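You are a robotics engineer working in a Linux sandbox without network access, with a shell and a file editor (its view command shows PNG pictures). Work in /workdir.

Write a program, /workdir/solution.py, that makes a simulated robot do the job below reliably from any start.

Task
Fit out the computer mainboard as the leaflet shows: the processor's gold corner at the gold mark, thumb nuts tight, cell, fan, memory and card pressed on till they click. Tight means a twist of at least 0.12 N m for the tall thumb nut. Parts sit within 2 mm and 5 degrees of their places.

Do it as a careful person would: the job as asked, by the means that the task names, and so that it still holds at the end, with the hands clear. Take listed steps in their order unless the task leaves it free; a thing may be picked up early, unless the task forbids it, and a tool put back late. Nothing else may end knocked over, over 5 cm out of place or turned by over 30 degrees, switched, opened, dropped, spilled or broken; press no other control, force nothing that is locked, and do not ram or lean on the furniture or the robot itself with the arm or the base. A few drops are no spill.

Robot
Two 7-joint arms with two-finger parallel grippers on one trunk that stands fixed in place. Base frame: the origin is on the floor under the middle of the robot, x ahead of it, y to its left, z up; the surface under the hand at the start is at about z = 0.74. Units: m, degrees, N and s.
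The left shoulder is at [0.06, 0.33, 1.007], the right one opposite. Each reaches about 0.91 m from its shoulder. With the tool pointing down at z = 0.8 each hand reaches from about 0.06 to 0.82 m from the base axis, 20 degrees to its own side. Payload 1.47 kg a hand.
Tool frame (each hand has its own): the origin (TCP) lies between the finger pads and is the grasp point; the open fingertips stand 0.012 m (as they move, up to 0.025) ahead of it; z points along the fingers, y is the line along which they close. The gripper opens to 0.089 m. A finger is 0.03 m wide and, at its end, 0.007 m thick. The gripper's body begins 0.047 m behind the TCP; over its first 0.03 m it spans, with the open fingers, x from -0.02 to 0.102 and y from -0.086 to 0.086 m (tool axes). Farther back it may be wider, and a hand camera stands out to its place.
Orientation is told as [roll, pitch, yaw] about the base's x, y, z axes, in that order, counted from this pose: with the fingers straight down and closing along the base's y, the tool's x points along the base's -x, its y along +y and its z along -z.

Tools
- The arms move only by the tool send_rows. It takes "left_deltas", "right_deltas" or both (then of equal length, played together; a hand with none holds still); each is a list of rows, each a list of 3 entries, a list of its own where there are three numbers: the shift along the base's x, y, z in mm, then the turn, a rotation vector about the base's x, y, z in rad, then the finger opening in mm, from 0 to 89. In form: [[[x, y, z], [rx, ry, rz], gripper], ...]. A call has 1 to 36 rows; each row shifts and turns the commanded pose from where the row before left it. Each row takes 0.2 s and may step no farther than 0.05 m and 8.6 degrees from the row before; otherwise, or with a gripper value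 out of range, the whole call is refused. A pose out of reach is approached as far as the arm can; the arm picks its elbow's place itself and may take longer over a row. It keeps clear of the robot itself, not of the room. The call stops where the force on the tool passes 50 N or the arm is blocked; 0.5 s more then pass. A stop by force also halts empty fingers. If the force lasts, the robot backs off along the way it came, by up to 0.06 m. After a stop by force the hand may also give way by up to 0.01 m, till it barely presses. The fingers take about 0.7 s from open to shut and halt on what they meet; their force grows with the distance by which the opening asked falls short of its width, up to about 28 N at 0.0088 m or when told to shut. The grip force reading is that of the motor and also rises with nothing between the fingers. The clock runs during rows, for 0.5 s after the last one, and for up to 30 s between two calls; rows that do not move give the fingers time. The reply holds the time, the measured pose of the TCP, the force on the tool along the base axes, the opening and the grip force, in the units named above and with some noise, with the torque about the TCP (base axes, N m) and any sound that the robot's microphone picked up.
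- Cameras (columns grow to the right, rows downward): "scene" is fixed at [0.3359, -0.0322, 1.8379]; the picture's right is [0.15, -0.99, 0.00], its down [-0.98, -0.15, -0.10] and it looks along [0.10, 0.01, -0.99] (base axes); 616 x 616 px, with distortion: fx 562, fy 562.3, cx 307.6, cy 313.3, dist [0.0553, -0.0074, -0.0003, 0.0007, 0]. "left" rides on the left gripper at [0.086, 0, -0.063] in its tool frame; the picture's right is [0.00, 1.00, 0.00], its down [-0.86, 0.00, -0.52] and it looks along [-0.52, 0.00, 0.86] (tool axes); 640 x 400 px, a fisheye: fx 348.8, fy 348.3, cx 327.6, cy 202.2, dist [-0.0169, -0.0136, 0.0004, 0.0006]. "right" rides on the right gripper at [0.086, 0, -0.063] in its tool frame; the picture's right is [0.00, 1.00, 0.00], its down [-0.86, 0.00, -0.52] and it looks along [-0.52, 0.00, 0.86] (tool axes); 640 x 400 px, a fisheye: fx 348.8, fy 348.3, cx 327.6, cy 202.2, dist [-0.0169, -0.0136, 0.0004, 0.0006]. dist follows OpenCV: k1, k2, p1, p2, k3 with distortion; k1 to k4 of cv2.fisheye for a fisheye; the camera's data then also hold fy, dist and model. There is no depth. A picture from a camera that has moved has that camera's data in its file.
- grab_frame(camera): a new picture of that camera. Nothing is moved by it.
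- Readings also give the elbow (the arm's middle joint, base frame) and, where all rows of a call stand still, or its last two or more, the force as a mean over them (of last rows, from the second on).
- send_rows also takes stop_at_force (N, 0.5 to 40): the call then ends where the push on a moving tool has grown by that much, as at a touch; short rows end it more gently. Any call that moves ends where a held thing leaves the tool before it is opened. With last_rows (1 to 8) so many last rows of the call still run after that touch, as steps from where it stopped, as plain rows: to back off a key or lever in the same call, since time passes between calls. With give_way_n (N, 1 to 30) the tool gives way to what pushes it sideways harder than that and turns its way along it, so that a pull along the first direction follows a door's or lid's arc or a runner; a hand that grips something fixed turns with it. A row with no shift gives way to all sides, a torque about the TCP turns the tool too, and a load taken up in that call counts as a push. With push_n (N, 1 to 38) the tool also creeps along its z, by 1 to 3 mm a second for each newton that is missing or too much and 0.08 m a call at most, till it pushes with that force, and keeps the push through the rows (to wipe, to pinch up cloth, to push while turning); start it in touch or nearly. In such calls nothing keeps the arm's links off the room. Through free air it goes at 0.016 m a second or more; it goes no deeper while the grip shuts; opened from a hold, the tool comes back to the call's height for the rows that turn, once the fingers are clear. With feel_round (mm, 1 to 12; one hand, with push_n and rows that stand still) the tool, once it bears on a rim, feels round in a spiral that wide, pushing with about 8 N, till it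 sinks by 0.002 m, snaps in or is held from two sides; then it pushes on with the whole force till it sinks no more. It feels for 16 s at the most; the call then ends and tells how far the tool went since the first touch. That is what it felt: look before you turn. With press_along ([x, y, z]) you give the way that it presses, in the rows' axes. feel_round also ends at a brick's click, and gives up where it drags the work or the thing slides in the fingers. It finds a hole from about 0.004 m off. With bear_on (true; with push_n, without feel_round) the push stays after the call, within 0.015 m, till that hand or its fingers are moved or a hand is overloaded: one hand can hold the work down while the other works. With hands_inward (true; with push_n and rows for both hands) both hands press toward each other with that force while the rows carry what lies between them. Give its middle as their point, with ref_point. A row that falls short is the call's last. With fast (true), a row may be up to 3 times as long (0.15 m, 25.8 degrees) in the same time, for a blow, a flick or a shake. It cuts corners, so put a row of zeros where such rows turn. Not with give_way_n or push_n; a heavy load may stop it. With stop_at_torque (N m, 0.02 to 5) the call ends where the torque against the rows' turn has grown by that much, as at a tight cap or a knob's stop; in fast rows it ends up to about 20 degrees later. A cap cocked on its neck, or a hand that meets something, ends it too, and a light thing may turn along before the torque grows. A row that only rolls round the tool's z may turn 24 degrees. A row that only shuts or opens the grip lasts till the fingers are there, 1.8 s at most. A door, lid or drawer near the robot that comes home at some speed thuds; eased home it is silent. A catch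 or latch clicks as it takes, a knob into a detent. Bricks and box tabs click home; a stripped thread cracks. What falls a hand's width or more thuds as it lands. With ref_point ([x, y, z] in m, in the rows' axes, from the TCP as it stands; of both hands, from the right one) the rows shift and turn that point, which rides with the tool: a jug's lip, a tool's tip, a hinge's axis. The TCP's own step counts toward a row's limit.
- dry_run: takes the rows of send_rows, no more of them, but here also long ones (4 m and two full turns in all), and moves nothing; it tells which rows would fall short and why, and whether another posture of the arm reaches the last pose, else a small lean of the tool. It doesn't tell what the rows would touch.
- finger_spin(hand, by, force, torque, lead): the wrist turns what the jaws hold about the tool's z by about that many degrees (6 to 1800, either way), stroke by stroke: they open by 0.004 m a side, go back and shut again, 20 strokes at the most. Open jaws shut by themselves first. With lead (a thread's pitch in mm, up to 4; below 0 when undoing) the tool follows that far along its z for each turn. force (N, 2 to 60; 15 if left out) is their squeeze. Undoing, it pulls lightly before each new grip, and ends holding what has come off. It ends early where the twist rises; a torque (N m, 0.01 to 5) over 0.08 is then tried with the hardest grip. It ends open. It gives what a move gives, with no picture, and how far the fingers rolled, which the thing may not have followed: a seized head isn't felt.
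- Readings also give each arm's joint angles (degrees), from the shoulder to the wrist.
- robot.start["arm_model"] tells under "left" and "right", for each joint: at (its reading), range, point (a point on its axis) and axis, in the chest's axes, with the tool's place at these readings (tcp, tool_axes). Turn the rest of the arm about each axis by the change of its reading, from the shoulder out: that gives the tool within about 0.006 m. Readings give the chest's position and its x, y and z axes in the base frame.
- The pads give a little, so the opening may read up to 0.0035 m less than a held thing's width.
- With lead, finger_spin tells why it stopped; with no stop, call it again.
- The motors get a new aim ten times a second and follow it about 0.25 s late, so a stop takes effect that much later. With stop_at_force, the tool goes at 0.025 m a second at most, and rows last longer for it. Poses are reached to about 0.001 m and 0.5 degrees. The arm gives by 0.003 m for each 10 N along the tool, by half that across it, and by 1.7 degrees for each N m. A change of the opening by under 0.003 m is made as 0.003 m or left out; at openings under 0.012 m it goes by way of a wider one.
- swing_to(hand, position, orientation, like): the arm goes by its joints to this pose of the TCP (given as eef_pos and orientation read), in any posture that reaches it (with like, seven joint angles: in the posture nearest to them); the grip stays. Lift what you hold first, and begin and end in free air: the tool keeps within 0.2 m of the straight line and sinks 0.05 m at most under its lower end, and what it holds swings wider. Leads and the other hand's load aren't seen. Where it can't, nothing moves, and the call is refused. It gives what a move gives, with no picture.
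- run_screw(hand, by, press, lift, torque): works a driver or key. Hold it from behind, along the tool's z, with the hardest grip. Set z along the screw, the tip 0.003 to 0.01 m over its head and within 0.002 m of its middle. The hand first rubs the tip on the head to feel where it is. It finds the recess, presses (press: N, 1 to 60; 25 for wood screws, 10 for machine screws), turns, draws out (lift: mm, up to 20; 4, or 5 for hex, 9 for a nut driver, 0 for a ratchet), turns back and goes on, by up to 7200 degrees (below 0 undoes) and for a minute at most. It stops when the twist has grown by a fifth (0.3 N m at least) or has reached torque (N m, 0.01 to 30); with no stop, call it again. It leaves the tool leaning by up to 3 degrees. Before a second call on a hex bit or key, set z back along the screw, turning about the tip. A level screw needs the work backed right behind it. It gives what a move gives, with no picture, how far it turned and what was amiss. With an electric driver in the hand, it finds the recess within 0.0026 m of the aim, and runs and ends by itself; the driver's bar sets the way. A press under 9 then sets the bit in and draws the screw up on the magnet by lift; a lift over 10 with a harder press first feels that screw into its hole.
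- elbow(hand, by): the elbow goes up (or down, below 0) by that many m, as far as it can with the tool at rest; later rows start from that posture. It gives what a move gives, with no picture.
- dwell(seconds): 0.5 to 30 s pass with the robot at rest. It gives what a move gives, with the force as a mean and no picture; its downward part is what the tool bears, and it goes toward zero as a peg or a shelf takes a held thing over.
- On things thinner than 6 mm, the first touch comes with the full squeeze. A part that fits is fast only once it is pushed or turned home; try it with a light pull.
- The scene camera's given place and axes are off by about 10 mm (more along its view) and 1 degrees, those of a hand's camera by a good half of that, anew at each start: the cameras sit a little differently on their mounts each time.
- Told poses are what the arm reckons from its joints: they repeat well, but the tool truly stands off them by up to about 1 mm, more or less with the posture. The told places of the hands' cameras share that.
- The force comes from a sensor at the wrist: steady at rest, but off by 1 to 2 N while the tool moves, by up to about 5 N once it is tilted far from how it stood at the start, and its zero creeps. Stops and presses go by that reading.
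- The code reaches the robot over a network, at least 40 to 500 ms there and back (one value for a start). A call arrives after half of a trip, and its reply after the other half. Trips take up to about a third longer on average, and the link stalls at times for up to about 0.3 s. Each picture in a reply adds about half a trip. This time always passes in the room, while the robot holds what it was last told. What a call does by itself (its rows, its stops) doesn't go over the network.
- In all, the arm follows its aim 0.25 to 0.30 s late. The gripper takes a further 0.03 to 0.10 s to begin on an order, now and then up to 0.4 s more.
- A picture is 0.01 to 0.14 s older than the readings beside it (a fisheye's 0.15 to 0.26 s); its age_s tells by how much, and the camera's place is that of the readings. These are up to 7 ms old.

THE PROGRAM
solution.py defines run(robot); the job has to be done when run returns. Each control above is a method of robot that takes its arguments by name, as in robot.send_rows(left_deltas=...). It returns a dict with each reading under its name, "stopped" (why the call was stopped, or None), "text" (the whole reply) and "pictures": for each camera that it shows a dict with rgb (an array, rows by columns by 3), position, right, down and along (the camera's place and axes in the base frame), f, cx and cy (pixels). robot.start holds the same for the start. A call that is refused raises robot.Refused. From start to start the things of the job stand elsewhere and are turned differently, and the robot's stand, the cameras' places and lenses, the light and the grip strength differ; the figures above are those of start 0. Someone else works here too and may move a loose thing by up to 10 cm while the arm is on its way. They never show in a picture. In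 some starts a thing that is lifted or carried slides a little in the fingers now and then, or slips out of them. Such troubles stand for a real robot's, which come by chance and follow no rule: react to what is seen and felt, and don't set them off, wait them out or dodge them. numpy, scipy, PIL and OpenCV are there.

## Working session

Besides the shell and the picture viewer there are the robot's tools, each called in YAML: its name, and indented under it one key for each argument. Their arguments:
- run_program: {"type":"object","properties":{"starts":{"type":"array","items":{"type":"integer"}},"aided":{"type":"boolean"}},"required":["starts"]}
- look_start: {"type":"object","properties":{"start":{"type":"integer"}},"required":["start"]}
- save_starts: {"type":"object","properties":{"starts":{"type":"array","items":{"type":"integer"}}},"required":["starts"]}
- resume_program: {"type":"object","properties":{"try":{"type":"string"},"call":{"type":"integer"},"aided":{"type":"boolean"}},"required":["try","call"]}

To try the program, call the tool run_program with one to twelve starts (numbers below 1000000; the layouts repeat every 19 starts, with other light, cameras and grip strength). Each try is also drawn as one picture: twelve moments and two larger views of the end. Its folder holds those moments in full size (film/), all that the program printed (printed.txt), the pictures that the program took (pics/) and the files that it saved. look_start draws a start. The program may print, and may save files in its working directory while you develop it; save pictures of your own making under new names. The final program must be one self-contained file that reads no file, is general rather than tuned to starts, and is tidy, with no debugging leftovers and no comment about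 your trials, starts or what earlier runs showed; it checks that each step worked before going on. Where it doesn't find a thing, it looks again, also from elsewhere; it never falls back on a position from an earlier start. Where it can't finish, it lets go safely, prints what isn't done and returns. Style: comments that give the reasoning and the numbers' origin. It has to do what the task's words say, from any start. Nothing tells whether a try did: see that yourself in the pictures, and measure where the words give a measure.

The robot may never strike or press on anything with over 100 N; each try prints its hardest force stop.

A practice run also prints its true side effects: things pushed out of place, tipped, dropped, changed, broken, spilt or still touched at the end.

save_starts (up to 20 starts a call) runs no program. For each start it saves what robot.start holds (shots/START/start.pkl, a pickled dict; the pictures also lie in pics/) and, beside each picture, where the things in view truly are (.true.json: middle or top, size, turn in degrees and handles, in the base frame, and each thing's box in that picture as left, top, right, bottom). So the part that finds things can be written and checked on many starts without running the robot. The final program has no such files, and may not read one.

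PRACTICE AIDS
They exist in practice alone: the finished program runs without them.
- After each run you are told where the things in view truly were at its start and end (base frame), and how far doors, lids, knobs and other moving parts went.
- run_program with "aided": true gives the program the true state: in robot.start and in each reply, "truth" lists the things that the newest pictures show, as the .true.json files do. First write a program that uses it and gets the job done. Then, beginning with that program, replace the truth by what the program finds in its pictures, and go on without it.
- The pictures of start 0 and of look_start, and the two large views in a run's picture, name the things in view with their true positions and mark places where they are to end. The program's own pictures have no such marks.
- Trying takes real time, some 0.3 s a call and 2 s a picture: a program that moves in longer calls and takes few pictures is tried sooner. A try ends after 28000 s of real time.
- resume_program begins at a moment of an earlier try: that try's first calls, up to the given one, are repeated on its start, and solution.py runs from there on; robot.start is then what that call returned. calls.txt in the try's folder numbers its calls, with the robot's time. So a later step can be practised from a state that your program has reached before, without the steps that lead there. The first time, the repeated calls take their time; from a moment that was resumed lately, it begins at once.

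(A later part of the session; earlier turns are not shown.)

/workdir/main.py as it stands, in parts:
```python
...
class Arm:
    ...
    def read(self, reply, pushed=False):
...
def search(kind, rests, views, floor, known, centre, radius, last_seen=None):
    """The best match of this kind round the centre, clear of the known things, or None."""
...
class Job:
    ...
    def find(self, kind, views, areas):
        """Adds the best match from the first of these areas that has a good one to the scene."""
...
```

```bash
cd /workdir; cat devrun.py; cat rec.py; cat rv.py; cat lg; cat solution.py; cat dev.py
```

```text
"""Development wrapper: runs the concatenated sources with logging."""
import os
os.environ['OMP_NUM_THREADS']='1'; os.environ['OPENBLAS_NUM_THREADS']='1'
import glob,sys,types,pickle,time,traceback,functools
import numpy as np, cv2
cv2.setNumThreads(1)
np.set_printoptions(precision=1,suppress=True,linewidth=200)
SRC=''.join(open(f).read() for f in sorted(glob.glob('/workdir/src/*.py')))
open('snapshot.py','w').write(SRC)
M=types.ModuleType('main'); sys.modules['main']=M; exec(compile(SRC,os.path.abspath('snapshot.py'),'exec'),M.__dict__)
from main import *
from rec import Rec,log
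NAMES={PROCESSOR:'processor',CELL:'coin cell',SPACER:'nylon spacer',SINK:'finned heat sink',NUT:'tall thumb nut',FAN:'square fan',STICK:'memory stick',CARD:'network card'}
S=types.SimpleNamespace(r=None,job=None,last=None,stack=[],views=[])
def ps(p): return '%s yaw %.1f tilt %.1f'%(place_of(p).round(1),yaw_of(p),tilt_of(p))
def tr(thing):
    T=[t for t in S.r.truth or [] if t['name']==NAMES.get(thing.kind)]
    if not T: return ''
    t=min(T,key=lambda t:norm(np.multiply(t['centre'],1000)-thing.middle))
    return ' TRUE-mid %s tilt %s yaw %s'%((np.multiply(t['centre'],1000)-thing.middle).round(1),t.get('tilt'),t.get('yaw'))
def ts(t): return 'None' if t is None else '%s %s share %.2f ev %.0f rest %d'%(t.kind.name,ps(t.pose),t.share,t.evidence,t.kind.rests.index(t.rest))+tr(t)
def gname(kind,g): return 'g%d(w%.0f c%.1f)'%(GRIPS[kind].index(g),g.width,g.cost)
def wrap(owner,name,before=None,after=None):
    f=getattr(owner,name)
    @functools.wraps(f)
    def g(*a,**k):
        S.stack.append(name); t=time.process_time()
        try:
            if before: before(*a,**k)
            r=f(*a,**k)
        finally: S.stack.pop()
        S.cpu=time.process_time()-t
        if after: after(r,*a,**k)
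        return r
    setattr(owner,name,g)
def keep(r,*a,**k): S.last=r
def seen(v,arm):
    j=S.job
    S.views.append(dict(n=S.r.n,arm=arm.name,tool=v.tool,pose=arm.pose,opening=v.opening,mount=arm.camera.mount,balance=arm.camera.balance,stack=list(S.stack),truth=S.r.truth,focus=v.focus,centre=v.centre,dist=v.dist,
        board=j.scene.board,loads={a.name:(a.load.kind.name,a.load.pose,GRIPS[a.load.kind].index(a.grip),a.pose) for a in j.arms if a.load},
        things=[(t.kind.name,t.pose,t.kind.rests.index(t.rest)) for t in j.scene.things],mounted=[(k.name,p) for k,p in j.scene.mounted]))
    with open('views.pkl','ab') as f: pickle.dump(S.views.pop(),f)
wrap(M,'adjust',after=keep); wrap(Arm,'look',after=seen)
wrap(M,'polish',after=lambda r,c,*a:log('@ polish',ps(r[0]),'%.2f'%r[1],place_of(inv(STATED_MOUNT)@c.mount)))
wrap(Job,'touch_table',after=lambda r,*a:log('@ table %.2f'%r))
wrap(Job,'calibrate',before=lambda j,a:log('@ calibrate',a.name))
wrap(Job,'find',after=lambda r,j,k,*a:log('@ find',k.name if r is None else '',ts(r),'%.0fs'%S.cpu))
wrap(Job,'survey',before=lambda j,p:log('@ survey',len(p)))
wrap(Job,'seek',before=lambda j,t:log('@ seek',t.kind.name,t.middle))
def chosen(r,j,kind):
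    t,p=r; log('@ PLAN',kind.name,t.middle,p.arm.name,gname(kind,p.grip),'> '+gname(kind,p.handover[1]) if p.handover else '','' if p.final else 'STAGE','cost %.1f'%p.cost,'to',place_of(inv(j.scene.board)@p.goal),'%.0fs'%S.cpu,time.strftime('%H:%M:%S'))
wrap(Job,'choose',after=chosen)
wrap(Job,'examine',after=lambda r,j,a,t,h:log('@ examine',ts(r),'moved',None if r is None else r.middle-t.middle))
def boarded(r,j,a):
    log('@ board',ps(j.scene.board),'%.2f of %d'%(share(S.last[1]),S.last[1][0][0]),S.last[0])
wrap(Job,'sight_board',after=boarded)
wrap(Job,'sight_load',after=lambda r,j,a,v:log('@ load',S.last[0],' '.join('%d/%d'%(m,n) for n,m in S.last[1]),'foot',place_of(inv(j.scene.board)@a.held.pose),tr(a.held)))
wrap(Arm,'take_hold',after=lambda r,a,t,g:log('@ hold',r,'%.1f of %.1f'%(a.opening,g.width),place_of(a.load.pose@g.pose) if r else ''))
def foot(a): return ps(inv(S.job.scene.board)@a.held.pose) if a.load else ''
wrap(Arm,'press',before=lambda a:log('@ press from',foot(a)),after=lambda r,a:log('@ pressed',r,foot(a)))
wrap(Arm,'release',before=lambda a,o:log('@ release',foot(a)))
wrap(Arm,'steer',after=lambda r,a,p,**k:log('@ lowered',r,foot(a)) if 'insert' in S.stack and k.get('stop_at_force') else None)
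wrap(Job,'stroke_for',after=lambda r,j,n:log('@ stroke',r[0].name,gname(NUT,r[1]),len(r[2])))
wrap(Job,'in_place',after=lambda r,j,a,k,p:log('@ IN PLACE',k.name,r,S.last[0],'%d/%d'%tuple(S.last[1][0][::-1]),tr(Thing(k,j.scene.board@p))))
M.print=lambda *a:(log('@ PRINT',*a),print(*a))
for n in ('pick_up','hand_over','put_down','insert','press_cell','tighten'): wrap(Job,n,before=lambda *a,n=n:log('@',n))
init=Job.__init__
def new(j,robot): S.job=j; init(j,robot)
Job.__init__=new
def run(robot):
    S.r=Rec(robot); t=time.time(); pickle.dump({k:v for k,v in robot.start.items() if k!='pictures'},open('start.pkl','wb'))
    try: M.run(S.r)
    except Exception: log('@ CRASH',traceback.format_exc()); print(traceback.format_exc()[-600:])
    log('@ END left:',{k.name:len(f) for k,f in S.job.free.items() if f},'calls',S.r.n,'%.0f s wall, %.0f s cpu'%(time.time()-t,time.process_time()),'%d MB'%(__import__('resource').getrusage(0).ru_maxrss/1024))
import pickle,numpy as np,time
def log(*a):
    with open('log.txt','a') as f: print(*a,file=f)
class Rec:
    """logs the calls of a development run"""
    def __init__(s,robot):
        s.r=robot; s.Refused=robot.Refused; s.start=dict(robot.start); s.n=0; s.pics=0; s.truth=robot.start.get('truth')
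        if 'arm_model' not in s.start:
            st=pickle.load(open('/workdir/shots/0/start.pkl','rb')); s.start['arm_model']=st['arm_model']; log('no arm model')
    def __getattr__(s,k):
        f=getattr(s.r,k)
        def call(**kw):
            s.n+=1; t=time.time()
            try: r=f(**kw)
            except s.Refused as e: log('#%d'%s.n,k,'REFUSED',e); raise
            if r.get('truth'): s.truth=r['truth']
            if k=='grab_frame': log('#%d'%s.n,'pic',kw['camera']); return r
            n=kw.get('hand') or ('left' if 'left_deltas' in kw else 'right'); rows=kw.get(n+'_deltas')
            arg={a:b for a,b in kw.items() if 'deltas' not in a and a not in('hand','position','orientation','like')}
            what='%d rows %s %.0fdeg g%.1f'%(len(rows),np.round(np.sum([x[0] for x in rows],0),1),np.degrees(np.linalg.norm(np.sum([x[1] for x in rows],0))),rows[-1][2]) if rows else ''
            extra=[l for l in r['text'].split('\n') if l and not l.startswith(('left_','right_','chest','clock','stops so','left joints','right joints'))]
            extra=[l.replace('the force on the tool changed by as much as was asked','FORCE').split('; the commanded pose')[0] for l in extra]
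            if n+'_eef_pos' in r:
                log('#%d t=%.0f'%(s.n,r['clock']),n[0].upper(),k[:5],what,arg or '','->',np.round(np.array(r[n+'_eef_pos'])*1000,1).tolist(),r[n+'_orientation'],'F',r[n+'_ft_force'],'T',r[n+'_wrist_torque'],'o%.1f'%(r[n+'_opening']*1000),r[n+'_finger_force'],'q',np.round(r[n+'_joint angles']).astype(int).tolist(),extra or '','(%.1fs)'%(time.time()-t))
            else: log('#%d'%s.n,k,extra)
            return r
        return call
"""views of a development run, rebuilt offline"""
import os
os.environ['OMP_NUM_THREADS']='1'; os.environ['OPENBLAS_NUM_THREADS']='1'
from dev import *
KS={k.name:k for k in vars(main).values() if isinstance(k,Kind)}
def rdir(r):
    a,b=str(r).split('_'); return '/workdir/runs/%03d_start%s'%(int(a),b)
def recs(r):
    out=[]
    with open(rdir(r)+'/views.pkl','rb') as f:
        while True:
            try: out.append(pickle.load(f))
            except EOFError: break
    files=sorted((p for p in glob.glob(rdir(r)+'/pics/*.png') if not os.path.basename(p).startswith('000_')),key=lambda p:int(os.path.basename(p).split('_')[0]))
    for d,p in zip(out,files):
        d['file']=p; assert d['arm'] in p
    return out[:len(files)]
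def view(d,mount=None,balance=None):
    c=Camera(); c.mount=d['mount'] if mount is None else mount; c.balance=d['balance'] if balance is None else balance
    v=View(dict(rgb=np.array(Image.open(d['file']).convert('RGB')),f=d['focus'][0],fy=d['focus'][1],cx=d['centre'][0],cy=d['centre'][1],dist=d['dist']),d['tool'],d['opening'],c)
    v.d=d; return v
def scene(d):
    s=Scene(); s.board=d['board']; s.things=[Thing(KS[n],p,KS[n].rests[r]) for n,p,r in d['things']]; s.mounted=[(KS[n],p) for n,p in d['mounted']]; return s
def near(R,n): return min(R,key=lambda d:abs(d['n']-n))
class Fake: pass
def arms(r):
    f=Fake(); f.start=pickle.load(open(rdir(r)+'/start.pkl','rb')); return Arm(f,'left'),Arm(f,'right')
def lab(im,t): 
    im=np.ascontiguousarray(im); cv2.putText(im,t,(3,14),0,0.5,(255,255,0)); return im
if __name__=='__main__':
    R=recs(sys.argv[1]); ds=[near(R,int(n)) for n in sys.argv[2:]]
    save('/workdir/v/rv.png',tile([lab(view(d).raw,'%d %s %s'%(d['n'],d['arm'],'/'.join(d['stack']))) for d in ds],2 if len(ds)>1 else 1))
#!/bin/bash
# lg run[_startN] [from] [to]
r=${1%%_*}; s=${1#*_}; [ "$s" = "$1" ] && s='*'
f=$(ls -d /workdir/runs/$(printf %03d $r)_start$s | head -1)/log.txt
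grep -v '^#[0-9]* pic' $f | sed -e 's/send_ //; s/ rows / /; s/, /,/g; s/([0-9.]*s)$//; s/ t=[0-9]*//; s/stop_at_force/F/; s/ 0deg//; s/  */ /g; s/\[ /[/g; s/ \]/]/g' | sed -e "${NOQ:-s/ q \[[^]]*\]//}" | grep -E "${G:-.}" | cut -c1-${W:-220} | sed -n "${2:-1},${3:-\$}p"
import sys; sys.path.insert(0,'/workdir')
from devrun import run
import glob,pickle,sys,copy,time
src=''.join(open(f).read() for f in sorted(glob.glob('/workdir/src/*.py')))
open('/workdir/main.py','w').write(src)
sys.path.insert(0,'/workdir')
from main import *
import main
from PIL import Image
np.set_printoptions(precision=2,suppress=True,linewidth=170)
def save(path,im): Image.fromarray(np.ascontiguousarray(np.clip(im,0,255).astype(np.uint8))).save(path)
def tile(ims,cols):
    h=max(i.shape[0] for i in ims); w=max(i.shape[1] for i in ims)
    W=np.zeros((h*((len(ims)+cols-1)//cols),w*cols,3),np.uint8)
    for j,i in enumerate(ims):
        if i.ndim==2: i=np.dstack([i]*3)
        W[(j//cols)*h:(j//cols)*h+i.shape[0],(j%cols)*w:(j%cols)*w+i.shape[1]]=np.clip(i,0,255)
    return W
def draw(view,items,scale=2,crop=None,size=None,label=''):
    """items: (shape,pose) in base frame; green=match, red=miss"""
    pts=[];res=[]
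    for shape,pose in items:
        pieces,px,nr=view.outline(shape,inv(view.pose)@pose)
        if not len(pieces): continue
        off,st=view.edges_near(pieces,px,nr,2); ok=np.clip(st/CLEAR_EDGE-0.5,0,1)*np.clip(2-1.4*np.abs(off),0,1)>0.5
        res.append((px,nr,ok)); pts.append(px)
    x0,y0,x1,y1=0,0,640,400
    if crop is not None and pts:
        P=np.vstack(pts); c=(P.min(0)+P.max(0))/2; h=max((P.max(0)-P.min(0)).max()/2+crop,20)
        x0,y0,x1,y1=int(c[0]-h),int(c[1]-h),int(c[0]-h)+int(2*h),int(c[1]-h)+int(2*h)
    if size: scale=size/(x1-x0)
    M=np.array([[scale,0,-x0*scale],[0,scale,-y0*scale]],float)
    im=cv2.warpAffine(view.raw,M,(int((x1-x0)*scale),int((y1-y0)*scale)),flags=cv2.INTER_CUBIC)
    for px,nr,ok in res:
        for p,n,o in zip(px,nr,ok):
            q=(p-[x0,y0])*scale; t=n[::-1]*[1,-1]*1.5
            cv2.line(im,tuple(np.int32((q-t)*16)),tuple(np.int32((q+t)*16)),(0,255,0) if o else (255,0,255),1,cv2.LINE_AA,4)
    cv2.putText(im,label,(3,14),0,0.45,(255,255,0))
    return im
from scipy.optimize import least_squares
def fitdims(make,p0,vp,reaches=(4,3,2,2),sig=2.0,fixed=()):
    """make(p)->Shape with constant piece count; vp: list of (view, pose)"""
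    p=np.array(p0,float); p0=p.copy(); n0=len(make(p).pieces)
    for reach in reaches:
        S=make(p); base=S.pieces[:,0].copy(); J=[]
        for i in range(len(p)):
            for e in (0.01,-0.01):
                q=p.copy(); q[i]+=e; T=make(q)
                if len(T.pieces)==len(base): break
            J.append((T.pieces[:,0]-base)/e)
        J=np.array(J); key={tuple(pc.ravel()):i for i,pc in enumerate(S.pieces)}
        F=[]
        for v,pose in vp:
            rel=inv(v.pose)@pose; pc,px,nr=v.outline(S,rel)
            if not len(pc): continue
            off,st=v.edges_near(pc,px,nr,reach); ok=st>CLEAR_EDGE; idx=np.array([key[tuple(a.ravel())] for a in pc])[ok]
            F.append((v,rel,idx,(px+off[:,None]*nr)[ok],nr[ok]))
        def f(d):
            P=base+np.einsum('i,inj->nj',d,J)
            return np.concatenate([np.sum((v.pixels(apply(rel,P[idx]))-e)*nr,1) for v,rel,idx,e,nr in F]+[(p+d-p0)/np.where(np.isin(np.arange(len(p)),fixed),0.001,sig)*0.3])
        r=least_squares(f,np.zeros(len(p)),loss='cauchy',f_scale=0.4); p=p+r.x
    return p,np.median(np.abs(r.fun)),len(r.fun)
def ortho(view,pose,x0,x1,y0,y1,res=0.25,grid=10,label=''):
    """plane z=0 of pose; x right, y up"""
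    u,w=np.meshgrid(np.arange(x0,x1,res),np.arange(y1,y0,-res))
    P=apply(inv(view.pose)@pose,np.stack([u,w,0*u],-1)); px=view.pixels(P).astype(np.float32)
    im=cv2.remap(view.raw,px[...,0],px[...,1],cv2.INTER_CUBIC)
    if grid:
        for x in np.arange(np.ceil(x0/grid)*grid,x1,grid):
            for y in np.arange(np.ceil(y0/grid)*grid,y1,grid):
                c=(int(round((x-x0)/res)),int(round((y1-y)/res))); cv2.drawMarker(im,c,(255,0,255) if x and y else (0,255,255),cv2.MARKER_CROSS,4)
    cv2.putText(im,label,(3,14),0,0.45,(255,255,0))
    return im
def zsweep(views,pose,x,y,r,z0,z1,dz=0.2):
    best=[]
    for z in np.arange(z0,z1,dz):
        ps=[ortho(v,pose@shift(z=z),x-r,x+r,y-r,y+r,0.3,0).astype(float) for v in views]
        ps=[p-p.mean((0,1)) for p in ps]; ps=np.array([p.ravel()/norm(p) for p in ps]); n=len(ps)
        best.append((round(((ps@ps.T).sum()-n)/(n*n-n),2),round(z,1)))
    m=max(b[0] for b in best)
    return m,round(np.mean([b[1] for b in best if b[0]==m]),1)
```

```bash
cd /workdir; for s in 1 2 3 5 6 10 13 0 7 8 11 12; do echo "== $s"; G='PRINT|CRASH|END' W=170 ./lg 22_$s | uniq -c | head -20; done
```

```text
== 1
      1 @ PRINT the processor has slipped out of the fingers; trying again
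      1 @ PRINT Stopped,as no processor was found. Not done: 1 x processor,1 x cell,4 x spacer,1 x heat sink,4 x thumb nut,1 x fan,2 x memory stick,1 x card
      1 @ END left: {'processor': 1,'cell': 1,'spacer': 4,'heat sink': 1,'thumb nut': 4,'fan': 1,'memory stick': 2,'card': 1} calls 203 530 s wall,47 s cpu 195 MB
== 2
      1 @ PRINT the left arm was stopped: stopped in row 4 (right hand): the held thing left the tool; the commanded pose is now the measured one; trying again
      1 @ PRINT the thumb nut has slipped out of the fingers; trying again
      1 @ PRINT the left arm has no free way: it found no way there; nothing moved; trying again
      1 @ PRINT the thumb nut is not on its stud; trying again
      1 @ PRINT the left arm has no free way: it found no way there; nothing moved; trying again
      1 @ PRINT the thumb nut does not go in; trying again
      4 @ PRINT the thumb nut lies otherwise than it did; trying again
      1 @ PRINT the thumb nut is not where it was; trying again
      1 @ PRINT Stopped,as the thumb nut is not where it was. Not done: 1 x thumb nut,1 x fan,2 x memory stick,1 x card
      1 @ END left: {'thumb nut': 1,'fan': 1,'memory stick': 2,'card': 1} calls 970 2772 s wall,97 s cpu 214 MB
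== 3
      1 @ PRINT the spacer is not where it was; trying again
      1 @ PRINT the thumb nut lies otherwise than it did; trying again
      1 @ PRINT the memory stick does not go in; trying again
      1 @ PRINT the memory stick lies otherwise than it did; trying again
      2 @ PRINT the memory stick is not where it was; trying again
      1 @ PRINT Stopped,as no memory stick was found. Not done: 1 x memory stick,1 x card
      1 @ END left: {'memory stick': 1,'card': 1} calls 1253 3672 s wall,79 s cpu 214 MB
== 5
      1 @ PRINT Stopped,as the right arm was stopped: stopped (right hand): the arm was blocked; the commanded pose is now the measured one. Not done: 1 x processor,1 x cell,4 x 
      1 @ END left: {'processor': 1,'cell': 1,'spacer': 4,'heat sink': 1,'thumb nut': 4,'fan': 1,'memory stick': 2,'card': 1} calls 76 166 s wall,2 s cpu 179 MB
== 6
      1 @ PRINT Stopped,as the right arm was stopped: stopped (right hand): the arm was blocked; the commanded pose is now the measured one. Not done: 1 x processor,1 x cell,4 x 
      1 @ END left: {'processor': 1,'cell': 1,'spacer': 4,'heat sink': 1,'thumb nut': 4,'fan': 1,'memory stick': 2,'card': 1} calls 76 170 s wall,3 s cpu 179 MB
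== 10
      1 @ PRINT Stopped,as the spacer lies where neither hand can take it. Not done: 1 x spacer,1 x heat sink,4 x thumb nut,1 x fan,2 x memory stick,1 x card
      1 @ END left: {'spacer': 1,'heat sink': 1,'thumb nut': 4,'fan': 1,'memory stick': 2,'card': 1} calls 321 759 s wall,53 s cpu 235 MB
== 13
      1 @ PRINT the right arm has no free way: it found no way there; nothing moved; trying again
      1 @ PRINT the memory stick does not go in; trying again
      1 @ PRINT the fingers did not get hold of the memory stick; trying again
      2 @ PRINT the memory stick is not where it was; trying again
      1 @ PRINT Stopped,as no memory stick was found. Not done: 1 x memory stick,1 x card
      1 @ END left: {'memory stick': 1,'card': 1} calls 1249 4066 s wall,88 s cpu 233 MB
== 0
      1 @ PRINT the spacer is not where it was; trying again
      1 @ END left: {} calls 949 2964 s wall,66 s cpu 227 MB
== 7
      2 @ PRINT the thumb nut lies otherwise than it did; trying again
      1 @ PRINT the fingers did not get hold of the fan; trying again
      1 @ END left: {} calls 977 2702 s wall,89 s cpu 213 MB
== 8
      1 @ PRINT the spacer is not where it was; trying again
      1 @ PRINT the heat sink has slipped out of the fingers; trying again
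      1 @ PRINT the thumb nut has slipped out of the fingers; trying again
      4 @ PRINT the thumb nut lies otherwise than it did; trying again
      1 @ END left: {} calls 1032 2935 s wall,142 s cpu 216 MB
== 11
      1 @ PRINT the left arm has no free way: it found no way there; nothing moved; trying again
      1 @ END left: {} calls 879 2318 s wall,77 s cpu 240 MB
== 12
      1 @ PRINT the thumb nut lies otherwise than it did; trying again
      1 @ END left: {} calls 864 2333 s wall,65 s cpu 208 MB
```

```bash
cd /workdir; G='.' W=200 ./lg 22_1 | grep -n 'PLAN processor' ; W=200 ./lg 22_1 | awk '/PLAN processor/{f=1} f' | head -60
```

```text
82:@ PLAN processor [560.2 155.4 753.5] left g0(w30 c0.0) cost 1.0 to [-18. 32. 3.1] 0s 05:35:28
@ PLAN processor [560.2 155.4 753.5] left g0(w30 c0.0) cost 1.0 to [-18. 32. 3.1] 0s 05:35:28
@ pick_up
#77 R swing -> [329.9,-320.6,980.5] [-0.2,0.0,179.9] F [-0.1,-0.3,-0.4] T [0.06,-0.02,-0.02] o20.1 0.1 
#78 R 3 [0. 0. 0.] g20.0 -> [329.8,-320.4,980.1] [-0.1,-0.1,179.9] F [-0.1,-0.3,-0.2] T [0.06,-0.02,-0.02] o20.1 0.0 
#79 L swing -> [520.4,155.3,847.3] [0.1,-0.2,90.0] F [-0.1,0.1,-0.2] T [-0.02,-0.01,0.0] o20.1 0.2 
#80 L 3 [0. 0. 0.] g34.2 -> [520.2,155.2,848.0] [0.0,-0.1,90.2] F [0.0,0.2,0.1] T [-0.03,0.0,0.0] o33.9 0.0 
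#82 L 4 [40. 0. -25.] g34.2 -> [559.9,156.1,823.0] [0.0,-0.1,90.2] F [-0.2,0.1,0.1] T [-0.01,-0.04,0.0] o33.9 0.0 
@ examine processor [560. 155.2 751.2] yaw -89.9 tilt 0.0 share 0.85 ev 189 rest 0 TRUE-mid [-0. -0.2 -0.4] tilt 0 yaw -90.0 moved [-0.1 -0.2 -0.1]
#84 L 3 [0.1 -0.9 -10.] g34.2 -> [559.8,154.3,813.4] [0.0,-0.1,90.2] F [-0.2,0.3,0.3] T [-0.05,-0.03,0.0] o33.9 0.1 
#85 L 12 [0.2 0.9 -27.4] g34.2 {'F': 5} -> [560.5,155.2,785.9] [-0.1,0.2,89.8] F [-0.1,0.3,0.4] T [-0.04,-0.01,0.0] o33.9 0.1 
#86 L 18 [-0.5 -0. -9.4] g34.2 {'F': 3} -> [560.1,155.3,777.1] [-0.1,0.2,90.3] F [0.8,0.0,1.5] T [-0.01,0.03,0.0] o33.9 0.5 
#87 L 3 [0 0 0] g20.2 -> [560.2,155.2,777.5] [-0.1,0.1,90.3] F [-0.8,0.3,3.3] T [0.01,-0.01,0.0] o30.0 22.1 
@ hold True 30.0 of 30.2 [0. 0. -0.5]
#88 L 6 [0. 0. 20.] g20.2 -> [560.2,155.7,796.2] [-0.2,0.2,90.3] F [-0.2,0.1,-0.1] T [-0.01,-0.02,-0.01] o30.0 22.9 
#89 L 3 [0. 0. 25.] g20.2 -> [560.2,155.9,821.7] [-0.1,0.2,90.3] F [0.0,0.2,-0.2] T [-0.02,0.0,0.0] o30.0 23.5 
@ insert
#90 L 3 [0.2 0.6 14.3] g20.2 -> [560.4,155.5,835.9] [-0.2,0.2,90.3] F [-0.2,0.2,-0.3] T [-0.02,-0.03,0.0] o30.0 22.9 
#91 L swing -> [647.6,-10.9,836.4] [0.1,0.0,90.3] F [-0.3,0.0,0.1] T [-0.01,-0.02,-0.01] o20.1 0.1 ['stopped (left hand): the held thing left the tool'] 
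@ PRINT the processor has slipped out of the fingers; trying again
@ seek processor [647.6 -10.9 812.3]
#92 L swing -> [585.6,39.6,882.1] [0.0,30.9,180.0] F [0.5,0.9,-0.7] T [-0.1,0.02,-0.06] o20.1 0.0 
#93 L 3 [0. 0. 0.] g20.0 -> [586.1,39.5,881.9] [0.0,30.9,179.9] F [0.7,0.8,-0.6] T [-0.08,0.05,-0.05] o20.1 0.1 
#95 L swing -> [329.1,380.5,980.0] [0.0,0.3,-179.9] F [-0.2,0.3,0.1] T [-0.02,-0.01,-0.01] o20.1 0.1 
#96 L 3 [0. 0. 0.] g20.0 -> [329.6,380.4,980.2] [0.0,0.1,-179.9] F [-0.1,0.2,0.1] T [-0.02,0.0,-0.01] o20.1 0.1 
#97 R swing -> [586.2,-60.9,881.1] [0.2,31.0,179.9] F [-0.3,-0.9,-1.7] T [0.14,-0.18,0.09] o20.1 0.1 
#98 R 3 [0. 0. 0.] g20.0 -> [586.2,-60.9,881.1] [0.2,31.0,179.9] F [-0.3,-0.8,-1.6] T [0.12,-0.17,0.08] o20.1 0.2 
@ find processor None 0s
@ survey 10
#100 R swing -> [738.7,-11.3,901.7] [0.2,30.9,-179.7] F [-0.5,-0.8,-1.7] T [0.12,-0.19,0.07] o20.1 0.0 
#101 R 3 [0. 0. 0.] g20.0 -> [738.1,-9.6,900.9] [0.2,31.0,-179.7] F [-0.6,-0.6,-1.5] T [0.1,-0.18,0.05] o20.1 0.0 
#103 R swing -> [329.6,-319.8,980.1] [0.1,0.1,179.9] F [-0.3,-0.2,0.0] T [0.05,-0.04,-0.01] o20.1 0.2 
#104 R 3 [0. 0. 0.] g20.0 -> [329.8,-320.0,979.7] [0.1,-0.1,179.9] F [-0.1,-0.1,-0.3] T [0.03,-0.02,-0.01] o20.1 0.0 
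#105 L swing -> [738.8,330.0,902.4] [0.0,30.9,-179.9] F [0.7,0.7,-0.4] T [-0.07,0.06,-0.05] o20.1 0.2 
#106 L 3 [0. 0. 0.] g20.0 -> [738.5,330.1,902.1] [0.0,31.0,-179.9] F [0.7,0.9,-0.6] T [-0.1,0.05,-0.07] o20.1 0.0 
#108 L swing -> [608.1,290.3,902.4] [-0.2,31.0,-179.9] F [0.8,1.0,-0.3] T [-0.11,0.09,-0.07] o20.1 0.0 
#109 L 3 [0. 0. 0.] g20.0 -> [608.6,290.2,902.3] [-0.1,30.9,-179.9] F [0.6,0.9,-0.4] T [-0.1,0.05,-0.06] o20.1 0.0 
#111 L swing -> [448.2,350.1,901.8] [-0.1,30.9,-179.9] F [0.5,0.7,-0.4] T [-0.07,0.04,-0.04] o20.1 0.0 
#112 L 3 [0. 0. 0.] g20.0 -> [448.3,350.0,901.8] [-0.2,30.9,-179.9] F [0.7,0.6,-0.4] T [-0.07,0.06,-0.04] o20.1 0.0 
#114 L swing -> [448.2,199.8,902.1] [0.0,31.0,179.9] F [0.6,0.7,-0.4] T [-0.07,0.05,-0.04] o20.1 0.0 
#115 L 3 [0. 0. 0.] g20.0 -> [448.1,200.0,902.0] [0.1,30.9,179.9] F [0.5,0.9,-0.4] T [-0.1,0.04,-0.06] o20.1 0.0 
#117 L swing -> [368.4,50.1,902.2] [-0.4,30.9,179.7] F [0.6,0.5,-0.3] T [-0.06,0.07,-0.04] o20.1 0.2 
#118 L 3 [0. 0. 0.] g20.0 -> [368.4,50.3,902.1] [0.1,31.2,180.0] F [0.6,0.7,-0.6] T [-0.07,0.03,-0.04] o20.1 0.0 
#120 L swing -> [330.4,379.8,980.2] [-0.2,0.1,-179.9] F [-0.1,0.0,-0.2] T [0.0,-0.01,-0.01] o20.1 0.0 
#121 L 3 [0. 0. 0.] g20.0 -> [330.3,379.8,980.4] [-0.3,0.1,-179.9] F [-0.1,0.2,0.2] T [-0.02,-0.02,0.0] o20.1 0.0 
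#122 R swing -> [738.9,-300.2,901.8] [0.0,30.8,180.0] F [-0.5,-0.9,-1.2] T [0.15,-0.17,0.07] o20.1 0.0 
#123 R 3 [0. 0. 0.] g20.0 -> [738.4,-300.0,901.6] [0.0,30.9,-180.0] F [-0.3,-0.6,-1.2] T [0.11,-0.13,0.06] o20.1 0.1 
#125 R swing -> [588.1,-290.5,901.2] [0.0,31.2,-180.0] F [-0.2,-0.6,-1.6] T [0.11,-0.15,0.05] o20.1 0.0 
#126 R 3 [0. 0. 0.] g20.0 -> [588.2,-290.4,901.5] [0.0,31.1,-180.0] F [-0.2,-0.7,-1.2] T [0.13,-0.11,0.06] o20.1 0.1 
#128 R swing -> [428.4,-300.6,901.3] [0.0,31.2,180.0] F [-0.1,-0.5,-1.4] T [0.09,-0.13,0.04] o20.1 0.0 
#129 R 3 [0. 0. 0.] g20.0 -> [428.3,-300.5,901.2] [0.0,31.1,-180.0] F [-0.3,-0.6,-1.3] T [0.12,-0.13,0.06] o20.1 0.1 
#131 R swing -> [348.6,-130.0,901.7] [0.1,31.0,-180.0] F [0.0,-0.7,-1.0] T [0.13,-0.12,0.08] o20.1 0.2 
#132 R 3 [0. 0. 0.] g20.0 -> [348.3,-130.5,901.3] [0.1,31.0,-180.0] F [-0.4,-0.8,-1.4] T [0.13,-0.17,0.07] o20.1 0.0 
@ find processor None 0s
@ survey 10
#134 R swing -> [330.1,-319.8,979.6] [0.0,0.1,-179.9] F [0.2,-0.2,-0.1] T [0.05,0.03,-0.03] o20.1 0.0 
#135 R 3 [0. 0. 0.] g20.0 -> [329.5,-319.9,979.7] [0.1,0.0,-179.9] F [0.2,-0.1,-0.5] T [0.03,0.03,-0.02] o20.1 0.0 
#136 L swing -> [638.8,129.9,901.6] [-0.2,31.1,179.9] F [0.6,0.8,-0.4] T [-0.09,0.05,-0.06] o20.1 0.0 
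#137 L 3 [0. 0. 0.] g20.0 -> [638.8,130.0,901.8] [-0.1,31.2,-180.0] F [0.6,0.9,-0.5] T [-0.1,0.04,-0.06] o20.1 0.0 
#139 L swing -> [668.0,470.0,902.1] [0.1,31.1,-179.9] F [0.6,0.7,-0.7] T [-0.08,0.02,-0.04] o20.1 0.1 
#140 L 3 [0. 0. 0.] g20.0 -> [668.0,470.0,902.2] [0.1,31.1,-179.9] F [0.6,0.9,-0.7] T [-0.1,0.03,-0.06] o20.1 0.1 
```

```bash
cd /workdir; W=210 ./lg 22_3 | awk '/PLAN memory stick/{f=1} f' | awk '/@ insert/{c++} c>=2' | head -75
```

```text
@ insert
#840 R 3 [-0. -0.3 20.6] g0.0 -> [648.8,-230.5,862.1] [-0.4,-0.3,-170.4] F [0.3,0.0,0.2] T [0.01,0.05,0.0] o6.6 25.8 
#841 R swing -> [654.1,-65.5,861.6] [0.1,0.0,177.2] F [0.1,-0.3,-0.4] T [0.03,-0.01,-0.01] o6.6 25.8 
#842 R 3 [0. 0. -12.7] g0.0 -> [653.9,-65.2,849.5] [0.1,0.2,177.3] F [-0.2,-0.1,0.1] T [0.02,-0.02,0.0] o6.6 25.2 
@ board [635.9 8.8 756.3] yaw -92.6 tilt 0.0 0.68 of 148 [0.2 0.1 -0.1 -0. -0. -0.]
@ load [-0.2 -0. 0. 0.2 -0.5 -0.1 0. 0. 0.] 68/99 foot [73.1 21. 40.3] TRUE-mid [0.4 0.2 0.7] tilt 3 yaw -93.0
#844 R 3 [0.2 0.1 -12.9] 1deg g0.0 -> [654.2,-65.1,836.1] [0.0,0.3,177.3] F [0.1,-0.1,0.1] T [0.02,0.03,0.0] o6.6 26.1 
#845 R 3 [-0.1 0.1 -4.9] g0.0 -> [654.0,-64.8,831.0] [0.5,0.5,177.3] F [0.0,0.0,0.2] T [0.01,0.01,0.01] o6.6 25.6 
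@ board [635.9 8.8 756.4] yaw -92.5 tilt 0.0 0.64 of 132 [-0. -0.1 -0. -0. -0. 0.1]
@ load [-0. 0.1 0. 0.1 -0.1 -0.1 0. 0. 0.] 69/99 foot [73.1 21.1 21.7] TRUE-mid [0.2 0.1 0.2] tilt 2 yaw -93.0
#847 R 3 [0.2 -0.2 -3.7] g0.0 -> [653.8,-64.8,828.1] [0.5,0.5,177.3] F [-0.2,0.1,0.1] T [-0.01,-0.01,0.0] o6.6 25.7 
#848 R 3 [0.4 -0.2 -3.8] g0.0 -> [654.3,-65.7,823.6] [-0.2,0.8,177.3] F [-0.1,0.1,0.4] T [-0.02,0.0,0.0] o6.6 26.2 
#849 R 9 [-0.1 0.7 -4.8] 1deg g0.0 {'F': 4} -> [654.2,-64.5,818.6] [0.5,0.6,177.8] F [-0.2,0.1,0.3] T [0.0,-0.02,0.0] o6.6 25.7 
@ lowered False [72.8 21.4 9.3] yaw 0.4 tilt 0.2
@ press from [72.8 21.4 9.3] yaw 0.4 tilt 0.2
#850 R 3 [0. 0. -1.5] g0.0 -> [654.2,-64.6,817.6] [0.4,0.5,177.8] F [-0.5,-0.1,0.5] T [0.05,0.03,0.01] o6.6 25.8 
#851 R 3 [-0.1 -0. -1.5] g0.0 -> [654.1,-64.7,816.6] [0.5,0.6,177.8] F [-0.5,0.0,1.5] T [0.03,-0.01,0.0] o6.6 25.9 
#852 R 3 [-0.1 -0. -1.5] g0.0 -> [653.9,-64.5,815.3] [0.4,0.6,177.8] F [-0.7,0.2,2.8] T [-0.04,-0.01,0.0] o6.6 25.6 
#853 R 3 [-0.4 -0.1 -1.5] g0.0 -> [653.9,-64.5,815.3] [0.5,0.6,177.8] F [-2.1,-0.7,5.9] T [-0.07,0.06,0.0] o6.6 25.9 
#854 R 3 [-0.9 -0.4 -3.] g0.0 -> [654.2,-64.4,815.2] [0.4,0.6,177.9] F [-0.6,-0.3,7.4] T [-0.01,0.16,0.03] o6.6 25.4 
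#855 R 3 [-0.6 -0.3 -3.] g0.0 -> [654.1,-64.6,815.1] [0.2,0.7,177.9] F [-1.2,0.2,11.4] T [0.02,0.19,0.04] o6.6 25.7 
#856 R 3 [-0.7 -0.2 -3.] g0.0 -> [654.0,-64.4,814.4] [0.1,0.9,177.9] F [0.4,-0.2,14.1] T [0.02,0.25,0.06] o6.6 25.9 
#857 R 3 [-0.4 -0.3 -3.] g0.0 -> [654.1,-64.4,814.2] [0.1,0.9,177.9] F [-2.9,-0.6,17.9] T [-0.01,0.22,0.04] o6.6 26.0 
#858 R 3 [-1.1 -0.4 -3.] g0.0 -> [653.9,-63.7,813.7] [0.0,1.3,177.9] F [-3.7,-0.7,20.6] T [-0.03,0.12,0.03] o6.6 26.1 
#859 R 3 [-1.2 -0.4 -3.] g0.0 -> [653.8,-63.6,813.6] [-0.1,1.6,177.9] F [-2.2,-0.6,24.0] T [0.0,0.11,0.05] o6.6 26.0 
#860 R 3 [-0.9 -0.4 -3.] g0.0 -> [653.9,-63.6,813.1] [-0.2,1.9,177.9] F [-2.1,-0.6,27.6] T [-0.03,0.02,0.02] o6.6 26.7 
#861 R 3 [-0.9 -0.4 -3.] g0.0 -> [653.8,-64.2,811.5] [-0.2,2.1,177.9] F [-1.9,-0.7,28.1] T [-0.02,-0.01,0.02] o6.6 26.0 
#862 R 3 [-0.9 -0.4 -3.] g0.0 -> [654.0,-64.7,809.3] [-0.3,2.2,177.8] F [0.2,-0.3,27.3] T [0.06,-0.01,0.02] o6.6 26.0 
#863 R 3 [-0.5 -0.3 -3.] g0.0 -> [653.8,-64.6,808.3] [-0.5,2.3,177.8] F [-2.3,-0.8,31.0] T [0.07,-0.02,0.02] o6.6 25.2 
#864 R 3 [-1. -0.4 -3.] g0.0 -> [653.7,-64.7,808.2] [-0.6,2.4,177.8] F [-2.3,-1.1,33.9] T [0.12,0.01,0.01] o6.6 25.3 
#865 R 3 [-1. -0.5 -3.] g0.0 -> [653.7,-64.8,808.1] [-0.8,2.6,177.8] F [-3.0,-1.6,37.8] T [0.17,0.04,0.02] o6.6 25.8 
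#866 R 11 [9.9 4.3 30.9] 2deg g0.0 -> [653.7,-65.0,808.1] [-0.9,2.5,177.8] F [-0.3,0.1,3.6] T [0.0,0.01,0.0] o6.6 25.8 
@ pressed False [72. 22.7 -1.2] yaw 0.5 tilt 2.3
#867 R 9 [0. -0.2 19.2] g0.0 -> [654.1,-65.2,826.1] [-0.9,2.5,177.8] F [-0.1,-0.2,0.0] T [0.03,0.0,0.0] o6.6 25.5 
#868 R 3 [0.5 0. 9.] 2deg g0.0 -> [654.0,-65.0,835.1] [0.5,0.7,177.3] F [0.0,0.1,-0.1] T [-0.01,0.0,-0.01] o6.6 25.6 
#869 R 3 [0.2 0. -3.8] g0.0 -> [654.7,-65.0,830.9] [0.0,0.5,177.3] F [-0.2,-0.4,0.1] T [0.06,-0.03,0.0] o6.6 25.9 
@ board [635.9 8.6 756.3] yaw -92.5 tilt 0.0 0.63 of 128 [0. -0.1 -0.1 -0. -0. -0.]
@ load [-1.3 -0.1 -0.2 -0.1 0.3 -0. 0. 0. 0.] 75/97 foot [72.6 20.6 21.8] TRUE-mid [0.7 -0.2 6.1] tilt 2 yaw -93.0
#871 R 3 [1. -0.2 -3.8] g0.0 -> [655.1,-64.7,827.4] [0.2,0.0,177.3] F [0.0,0.1,0.0] T [-0.01,0.0,0.0] o6.6 25.8 
#872 R 3 [0.6 -0.5 -3.3] g0.0 -> [656.1,-65.9,824.3] [0.5,0.7,177.3] F [-0.1,-0.1,0.1] T [0.02,0.0,0.0] o6.6 26.1 
#873 R 11 [-0.4 0.7 -5.7] 1deg g0.0 {'F': 4} -> [656.0,-64.8,818.5] [0.2,0.1,177.4] F [-0.2,-0.3,0.3] T [0.05,-0.03,0.0] o6.6 26.1 
@ lowered False [72.5 21.6 9.4] yaw 0.1 tilt 0.2
@ press from [72.5 21.6 9.4] yaw 0.1 tilt 0.2
#874 R 3 [0. 0. -1.5] g0.0 -> [656.1,-64.8,817.4] [0.2,0.1,177.3] F [-0.2,-0.5,0.2] T [0.09,-0.02,0.0] o6.6 25.8 
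#875 R 3 [0. -0. -1.5] g0.0 -> [656.2,-64.8,815.2] [0.2,0.0,177.3] F [-0.1,-0.4,0.3] T [0.05,-0.01,0.0] o6.6 25.5 
#876 R 3 [0. -0. -1.5] g0.0 -> [656.0,-64.9,814.1] [0.2,0.1,177.3] F [-0.1,-0.4,0.0] T [0.06,-0.01,0.0] o6.6 26.1 
#877 R 3 [0. -0. -1.5] g0.0 -> [655.9,-64.6,812.3] [0.2,0.0,177.4] F [-1.1,-0.1,0.7] T [0.01,-0.01,0.0] o6.6 26.1 
#878 R 3 [-0.2 0. -1.5] g0.0 -> [655.8,-64.5,811.9] [0.2,0.1,177.3] F [-1.1,-0.1,1.6] T [0.03,-0.05,-0.01] o6.6 25.6 
#879 R 3 [-0.2 0. -1.5] g0.0 -> [655.8,-64.5,811.2] [0.2,0.2,177.3] F [-1.5,-0.2,3.2] T [-0.01,-0.03,-0.01] o6.6 26.0 
#880 R 3 [-0.5 -0.1 -1.5] g0.0 -> [655.9,-64.3,810.4] [0.1,0.3,177.3] F [-0.8,0.0,4.0] T [0.0,-0.03,0.0] o6.6 25.6 
#881 R 3 [-0.7 -0.2 -3.] g0.0 -> [655.8,-64.1,809.9] [0.2,0.4,177.3] F [-2.8,-0.9,7.6] T [-0.05,-0.02,-0.03] o6.6 25.5 
#882 R 3 [-1.1 -0.4 -3.] g0.0 -> [655.3,-64.1,809.5] [0.1,0.7,177.3] F [-3.1,-0.7,10.9] T [-0.08,-0.12,-0.04] o6.6 26.3 
#883 R 3 [-1.1 -0.3 -3.] g0.0 -> [655.2,-64.5,808.4] [-0.1,0.8,177.2] F [-2.6,-0.7,13.5] T [-0.04,-0.08,-0.07] o6.6 25.4 
#884 R 3 [-1. -0.3 -3.] g0.0 -> [655.1,-64.6,808.3] [-0.2,0.9,177.2] F [-2.7,-1.1,17.0] T [0.01,0.05,-0.06] o6.6 26.6 
#885 R 3 [-1. -0.4 -3.] g0.0 -> [655.1,-64.8,808.2] [-0.4,1.0,177.2] F [-2.4,-1.1,18.7] T [0.06,0.07,-0.07] o6.6 25.7 
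#886 R 3 [-1. -0.4 -3.] g0.0 -> [655.0,-64.9,808.1] [-0.6,1.0,177.2] F [-2.8,-1.5,22.2] T [0.15,0.11,-0.08] o6.6 25.7 
#887 R 3 [-1.1 -0.5 -3.] g0.0 -> [654.9,-65.1,808.0] [-0.8,1.1,177.1] F [-2.7,-1.6,25.5] T [0.2,0.2,-0.08] o6.6 26.2 
#888 R 3 [-1. -0.5 -3.] g0.0 -> [654.9,-65.2,807.9] [-1.0,1.2,177.1] F [-2.9,-1.9,29.0] T [0.27,0.23,-0.1] o6.6 26.0 
#889 R 3 [-1.1 -0.6 -3.] g0.0 -> [654.8,-65.4,807.8] [-1.2,1.3,177.1] F [-3.4,-2.3,32.8] T [0.31,0.35,-0.1] o6.6 26.3 
#890 R 3 [-1.2 -0.6 -3.] g0.0 -> [654.7,-65.7,807.7] [-1.5,1.5,177.1] F [-1.9,-2.0,35.5] T [0.41,0.35,-0.1] o6.6 26.1 
#891 R 3 [-0.9 -0.6 -3.] g0.0 -> [654.6,-65.9,807.6] [-1.6,1.7,177.1] F [-2.4,-2.4,39.1] T [0.43,0.36,-0.09] o6.6 25.6 
#892 R 11 [11.1 4. 31.4] 2deg g0.0 -> [654.7,-65.9,807.9] [-1.6,1.6,177.2] F [-2.1,0.3,4.1] T [0.04,0.11,-0.01] o6.6 25.8 
@ pressed False [72. 21.7 -1.2] yaw -0.1 tilt 2.2
#893 R 9 [0.1 0. 19.5] g0.0 -> [654.7,-66.3,825.9] [-1.5,1.6,177.1] F [0.1,0.1,-0.3] T [-0.03,0.02,0.0] o6.6 25.9 
#894 R 3 [1. 0.7 9.] 2deg g0.0 -> [656.7,-65.6,835.0] [0.2,0.1,177.2] F [0.0,-0.3,0.0] T [0.04,-0.02,0.0] o6.6 25.4 
#895 R 3 [-1. 0.4 -3.9] g0.0 -> [655.1,-65.2,830.5] [0.2,0.1,177.2] F [-0.3,0.1,0.3] T [-0.02,-0.05,0.0] o6.6 25.7 
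@ board [636. 8.7 756.4] yaw -92.6 tilt 0.0 0.68 of 123 [0. 0.1 -0. -0. -0. -0.1]
@ load [-0.1 -0. -0.1 -0.1 -0.3 0. 0. 0. 0.] 78/97 foot [73.1 20.4 21.4] TRUE-mid [0.8 0.1 6.4] tilt 2 yaw -93.0
#897 R 3 [0.5 -0.9 -3.4] 1deg g0.0 -> [655.7,-66.2,827.2] [0.4,0.8,177.2] F [0.0,0.0,0.4] T [0.01,0.01,0.0] o6.6 26.1 
#898 R 3 [-0.1 0.1 -3.1] g0.0 -> [655.5,-65.9,824.7] [0.0,0.6,177.7] F [-0.2,0.0,0.3] T [0.0,-0.03,-0.01] o6.6 25.8 
#899 R 11 [0.1 -0.2 -6.1] g0.0 {'F': 4} -> [656.0,-65.8,818.1] [0.0,0.6,177.2] F [0.0,-0.1,0.2] T [0.01,0.01,0.0] o6.6 25.8 
@ lowered False [73.4 21.8 9.] yaw -0.1 tilt 0.1
@ press from [73.4 21.8 9.] yaw -0.1 tilt 0.1
#900 R 3 [0. 0. -1.5] g0.0 -> [655.8,-65.5,816.9] [0.0,0.6,177.2] F [0.0,-0.1,0.0] T [0.02,0.0,-0.01] o6.6 25.9 
#901 R 3 [0. 0. -1.5] g0.0 -> [655.6,-65.7,814.8] [0.0,0.6,177.2] F [-0.1,0.1,0.1] T [-0.02,-0.01,-0.01] o6.6 26.1 
```

```bash
cd /workdir; cat > p1.py <<'E'
import re,glob,sys
kind=sys.argv[1]
for f in sorted(glob.glob('/workdir/runs/02[1-9]_*/log.txt')+glob.glob('/workdir/runs/03*/log.txt')):
    L=open(f).read().split('\n'); cur=None; on=False; n=0
    for i,l in enumerate(L):
        if l.startswith('@ PLAN'): cur=l; n=0
        if l.startswith('@ load'): lastload=l
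        if cur and kind in cur and l.startswith('@ press from'):
            n+=1
            if n>3: continue
            z0=float(re.findall(r'[-\d.]+',l)[2]); prev=[x for x in L[:i] if x.startswith('#') and '->' in x][-1]
            zz=eval(re.search(r'-> (\[[^]]*\])',prev).group(1))[2]
            out=[]
            for m in L[i+1:]:
                if m.startswith('@'): break
                z=eval(re.search(r'-> (\[[^]]*\])',m).group(1))[2]; F=eval(re.search(r' F (\[[^]]*\])',m).group(1))
                out.append('%.1f:%.0f%s'%(z-zz+z0,F[2],'*' if 'heard' in m else ''))
            print(f.split('/')[3],l[13:],'|',lastload[lastload.find('TRUE'):],'\n    ',' '.join(out))
E
python3 p1.py 'memory stick'
```

```text
021_start4 [53.7 20.7  9.2] yaw -0.0 tilt 0.0 | TRUE-mid [0.2 0.1 1.1] tilt 1 yaw -90.0 
     7.7:1 7.0:3 6.5:4 5.7:7 5.3:9 4.0:12 3.6:15 0.2:12* 0.2:0
021_start4 [72.8 21.7  9.4] yaw -0.1 tilt 0.2 | TRUE-mid [ 0.4 -0.4 -0.3] tilt 1 yaw -90.0 
     8.6:0 7.8:3 7.3:4 6.8:7 5.5:10 5.0:11 2.4:12 0.6:12* 0.6:1
022_start0 [53.9 21.   9.8] yaw -0.2 tilt 0.1 | TRUE-mid [0.8 0.3 0.2] tilt 1 yaw -88.0 
     8.6:-2 7.5:1 7.0:1 6.5:4 6.0:8 4.6:9 4.1:12 1.4:10* 1.3:-0
022_start0 [73.8 20.6  9.1] yaw 0.0 tilt 0.3 | TRUE-mid [2.1 0.6 0.9] tilt 3 yaw -88.0 
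     8.2:-2 6.3:-2 5.8:0 5.6:2 4.4:5 3.9:8 3.4:10 3.1:14 3.1:17 -0.1:15* -0.1:-2
022_start11 [54.3 21.3 10.2] yaw -0.1 tilt 0.2 | TRUE-mid [ 0.   0.7 -0.6] tilt 2 yaw -90.0 
     8.8:1 7.9:2 7.2:5 6.8:7 5.4:10 5.0:13 2.6:12 0.9:13* 0.9:-0
022_start11 [73.4 21.3  9.5] yaw -0.2 tilt 0.2 | TRUE-mid [-0.1  1.1 -0.6] tilt 1 yaw -90.0 
     8.6:1 7.6:3 7.2:4 6.8:8 5.5:10 5.0:12 2.8:12 1.1:13* 1.1:2
022_start12 [53.4 21.7  9.2] yaw -0.1 tilt 0.5 | TRUE-mid [-0.1 -0.3  0.5] tilt 2 yaw -93.0 
     8.6:1 7.9:2 7.0:4 6.5:7 6.5:11 4.8:12 2.4:12 0.9:13* 0.9:0
022_start12 [72.9 21.7  9.8] yaw -0.0 tilt 0.1 | TRUE-mid [ 0.3 -0.4  0.6] tilt 2 yaw -93.0 
     7.9:1 7.2:3 6.6:5 6.2:8 5.0:10 3.9:14 0.8:12* 0.7:1
022_start13 [54.8 21.4  9.2] yaw 0.1 tilt 0.2 | TRUE-mid [ 1.1 -1.3 -0.1] tilt 2 yaw -91.0 
     9.0:1 7.5:3 7.1:6 6.7:9 5.4:10 4.6:14 1.7:12* 1.6:0
022_start13 [73.8 22.2  9.5] yaw 0.0 tilt 0.1 | TRUE-mid [ 0.8 -1.7  0.2] tilt 3 yaw -91.0 
     7.6:0 7.5:2 7.3:5 6.2:6 6.1:11 5.8:13 4.5:16 4.3:19 4.2:23 4.1:26 4.0:28 2.9:30 0.5:30 -0.5:33 -0.6:37 -0.6:0
022_start13 [74.1 21.4  9. ] yaw 0.1 tilt 0.1 | TRUE-mid [ 1.  -1.6  5.4] tilt 2 yaw -91.0 
     6.8:-0 5.9:-0 3.9:0 3.1:2 2.6:2 2.1:4 1.6:7 0.6:9 0.0:13 -0.1:16 -0.2:19 -0.5:22 -0.9:26 -1.1:30 -1.2:33 -1.3:35 -1.4:39 -1.2:3
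022_start13 [73.1 23.1  9.6] yaw -0.1 tilt 0.3 | TRUE-mid [ 1.3 -1.6  5.3] tilt 1 yaw -91.0 
     7.1:-0 6.1:-0 4.8:-0 4.5:3 2.4:2 2.0:3 1.8:6 1.5:7 0.6:11 0.2:14 -0.4:16 -0.5:19 -0.5:22 -0.5:27 -0.6:30 -0.7:33 -0.8:38 -0.7:5
022_start3 [54.  21.6 10.1] yaw 0.0 tilt 0.1 | TRUE-mid [ 0.4 -0.2  0.1] tilt 1 yaw -93.0 
     8.1:1 7.6:2 7.1:4 6.5:6 6.1:10 4.8:12 4.5:13 0.8:12* 0.8:2
022_start3 [72.8 21.4  9.3] yaw 0.4 tilt 0.2 | TRUE-mid [0.2 0.1 0.2] tilt 2 yaw -93.0 
     8.3:0 7.3:2 6.0:3 6.0:6 5.9:7 5.8:11 5.1:14 4.9:18 4.4:21 4.3:24 3.8:28 2.2:28 -0.0:27 -1.0:31 -1.1:34 -1.2:38 -1.2:4
022_start3 [72.5 21.6  9.4] yaw 0.1 tilt 0.2 | TRUE-mid [ 0.7 -0.2  6.1] tilt 2 yaw -93.0 
     8.3:0 6.1:0 5.0:0 3.2:1 2.8:2 2.1:3 1.3:4 0.8:8 0.4:11 -0.7:14 -0.8:17 -0.9:19 -1.0:22 -1.1:26 -1.2:29 -1.3:33 -1.4:36 -1.5:39 -1.2:4
022_start3 [73.4 21.8  9. ] yaw -0.1 tilt 0.1 | TRUE-mid [0.8 0.1 6.4] tilt 2 yaw -93.0 
     7.8:0 5.7:0 4.5:0 2.7:1 2.3:2 1.7:3 1.2:5 0.3:9 -0.7:10 -0.9:13 -1.1:17 -1.2:20 -1.3:24 -1.5:26 -1.6:30 -1.5:33 -1.6:36 -1.8:39 -1.5:5
022_start7 [54.1 21.6 10.1] yaw -0.2 tilt 0.2 | TRUE-mid [ 0.1 -1.   1.3] tilt 1 yaw -85.0 
     9.0:0 8.1:3 7.1:3 6.6:3 5.9:7 5.0:10 4.2:12 3.7:15 0.2:13* 0.2:2
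022_start7 [73.3 20.9  9.4] yaw -0.1 tilt 0.2 | TRUE-mid [-0.3 -0.8 -0. ] tilt 1 yaw -85.0 
     8.6:1 7.9:3 7.4:5 7.0:7 5.5:9 5.0:11 2.9:12 0.8:13* 0.8:1
022_start8 [54.5 21.9  9.9] yaw 0.1 tilt 0.1 | TRUE-mid [0.3 0.3 0.1] tilt 2 yaw -86.0 
     5.7:-1 6.7:-0 5.5:2 5.4:3 5.3:6 4.3:8 4.3:12 4.2:16 4.1:19 1.4:16 -0.9:19* -0.9:0
022_start8 [73.5 21.5  9.5] yaw 0.2 tilt 0.2 | TRUE-mid [0.5 0.4 0.5] tilt 2 yaw -86.0 
     7.9:1 7.1:2 6.9:3 6.3:6 5.8:8 4.7:9 4.1:13 3.6:15 0.2:12* 0.1:1
```

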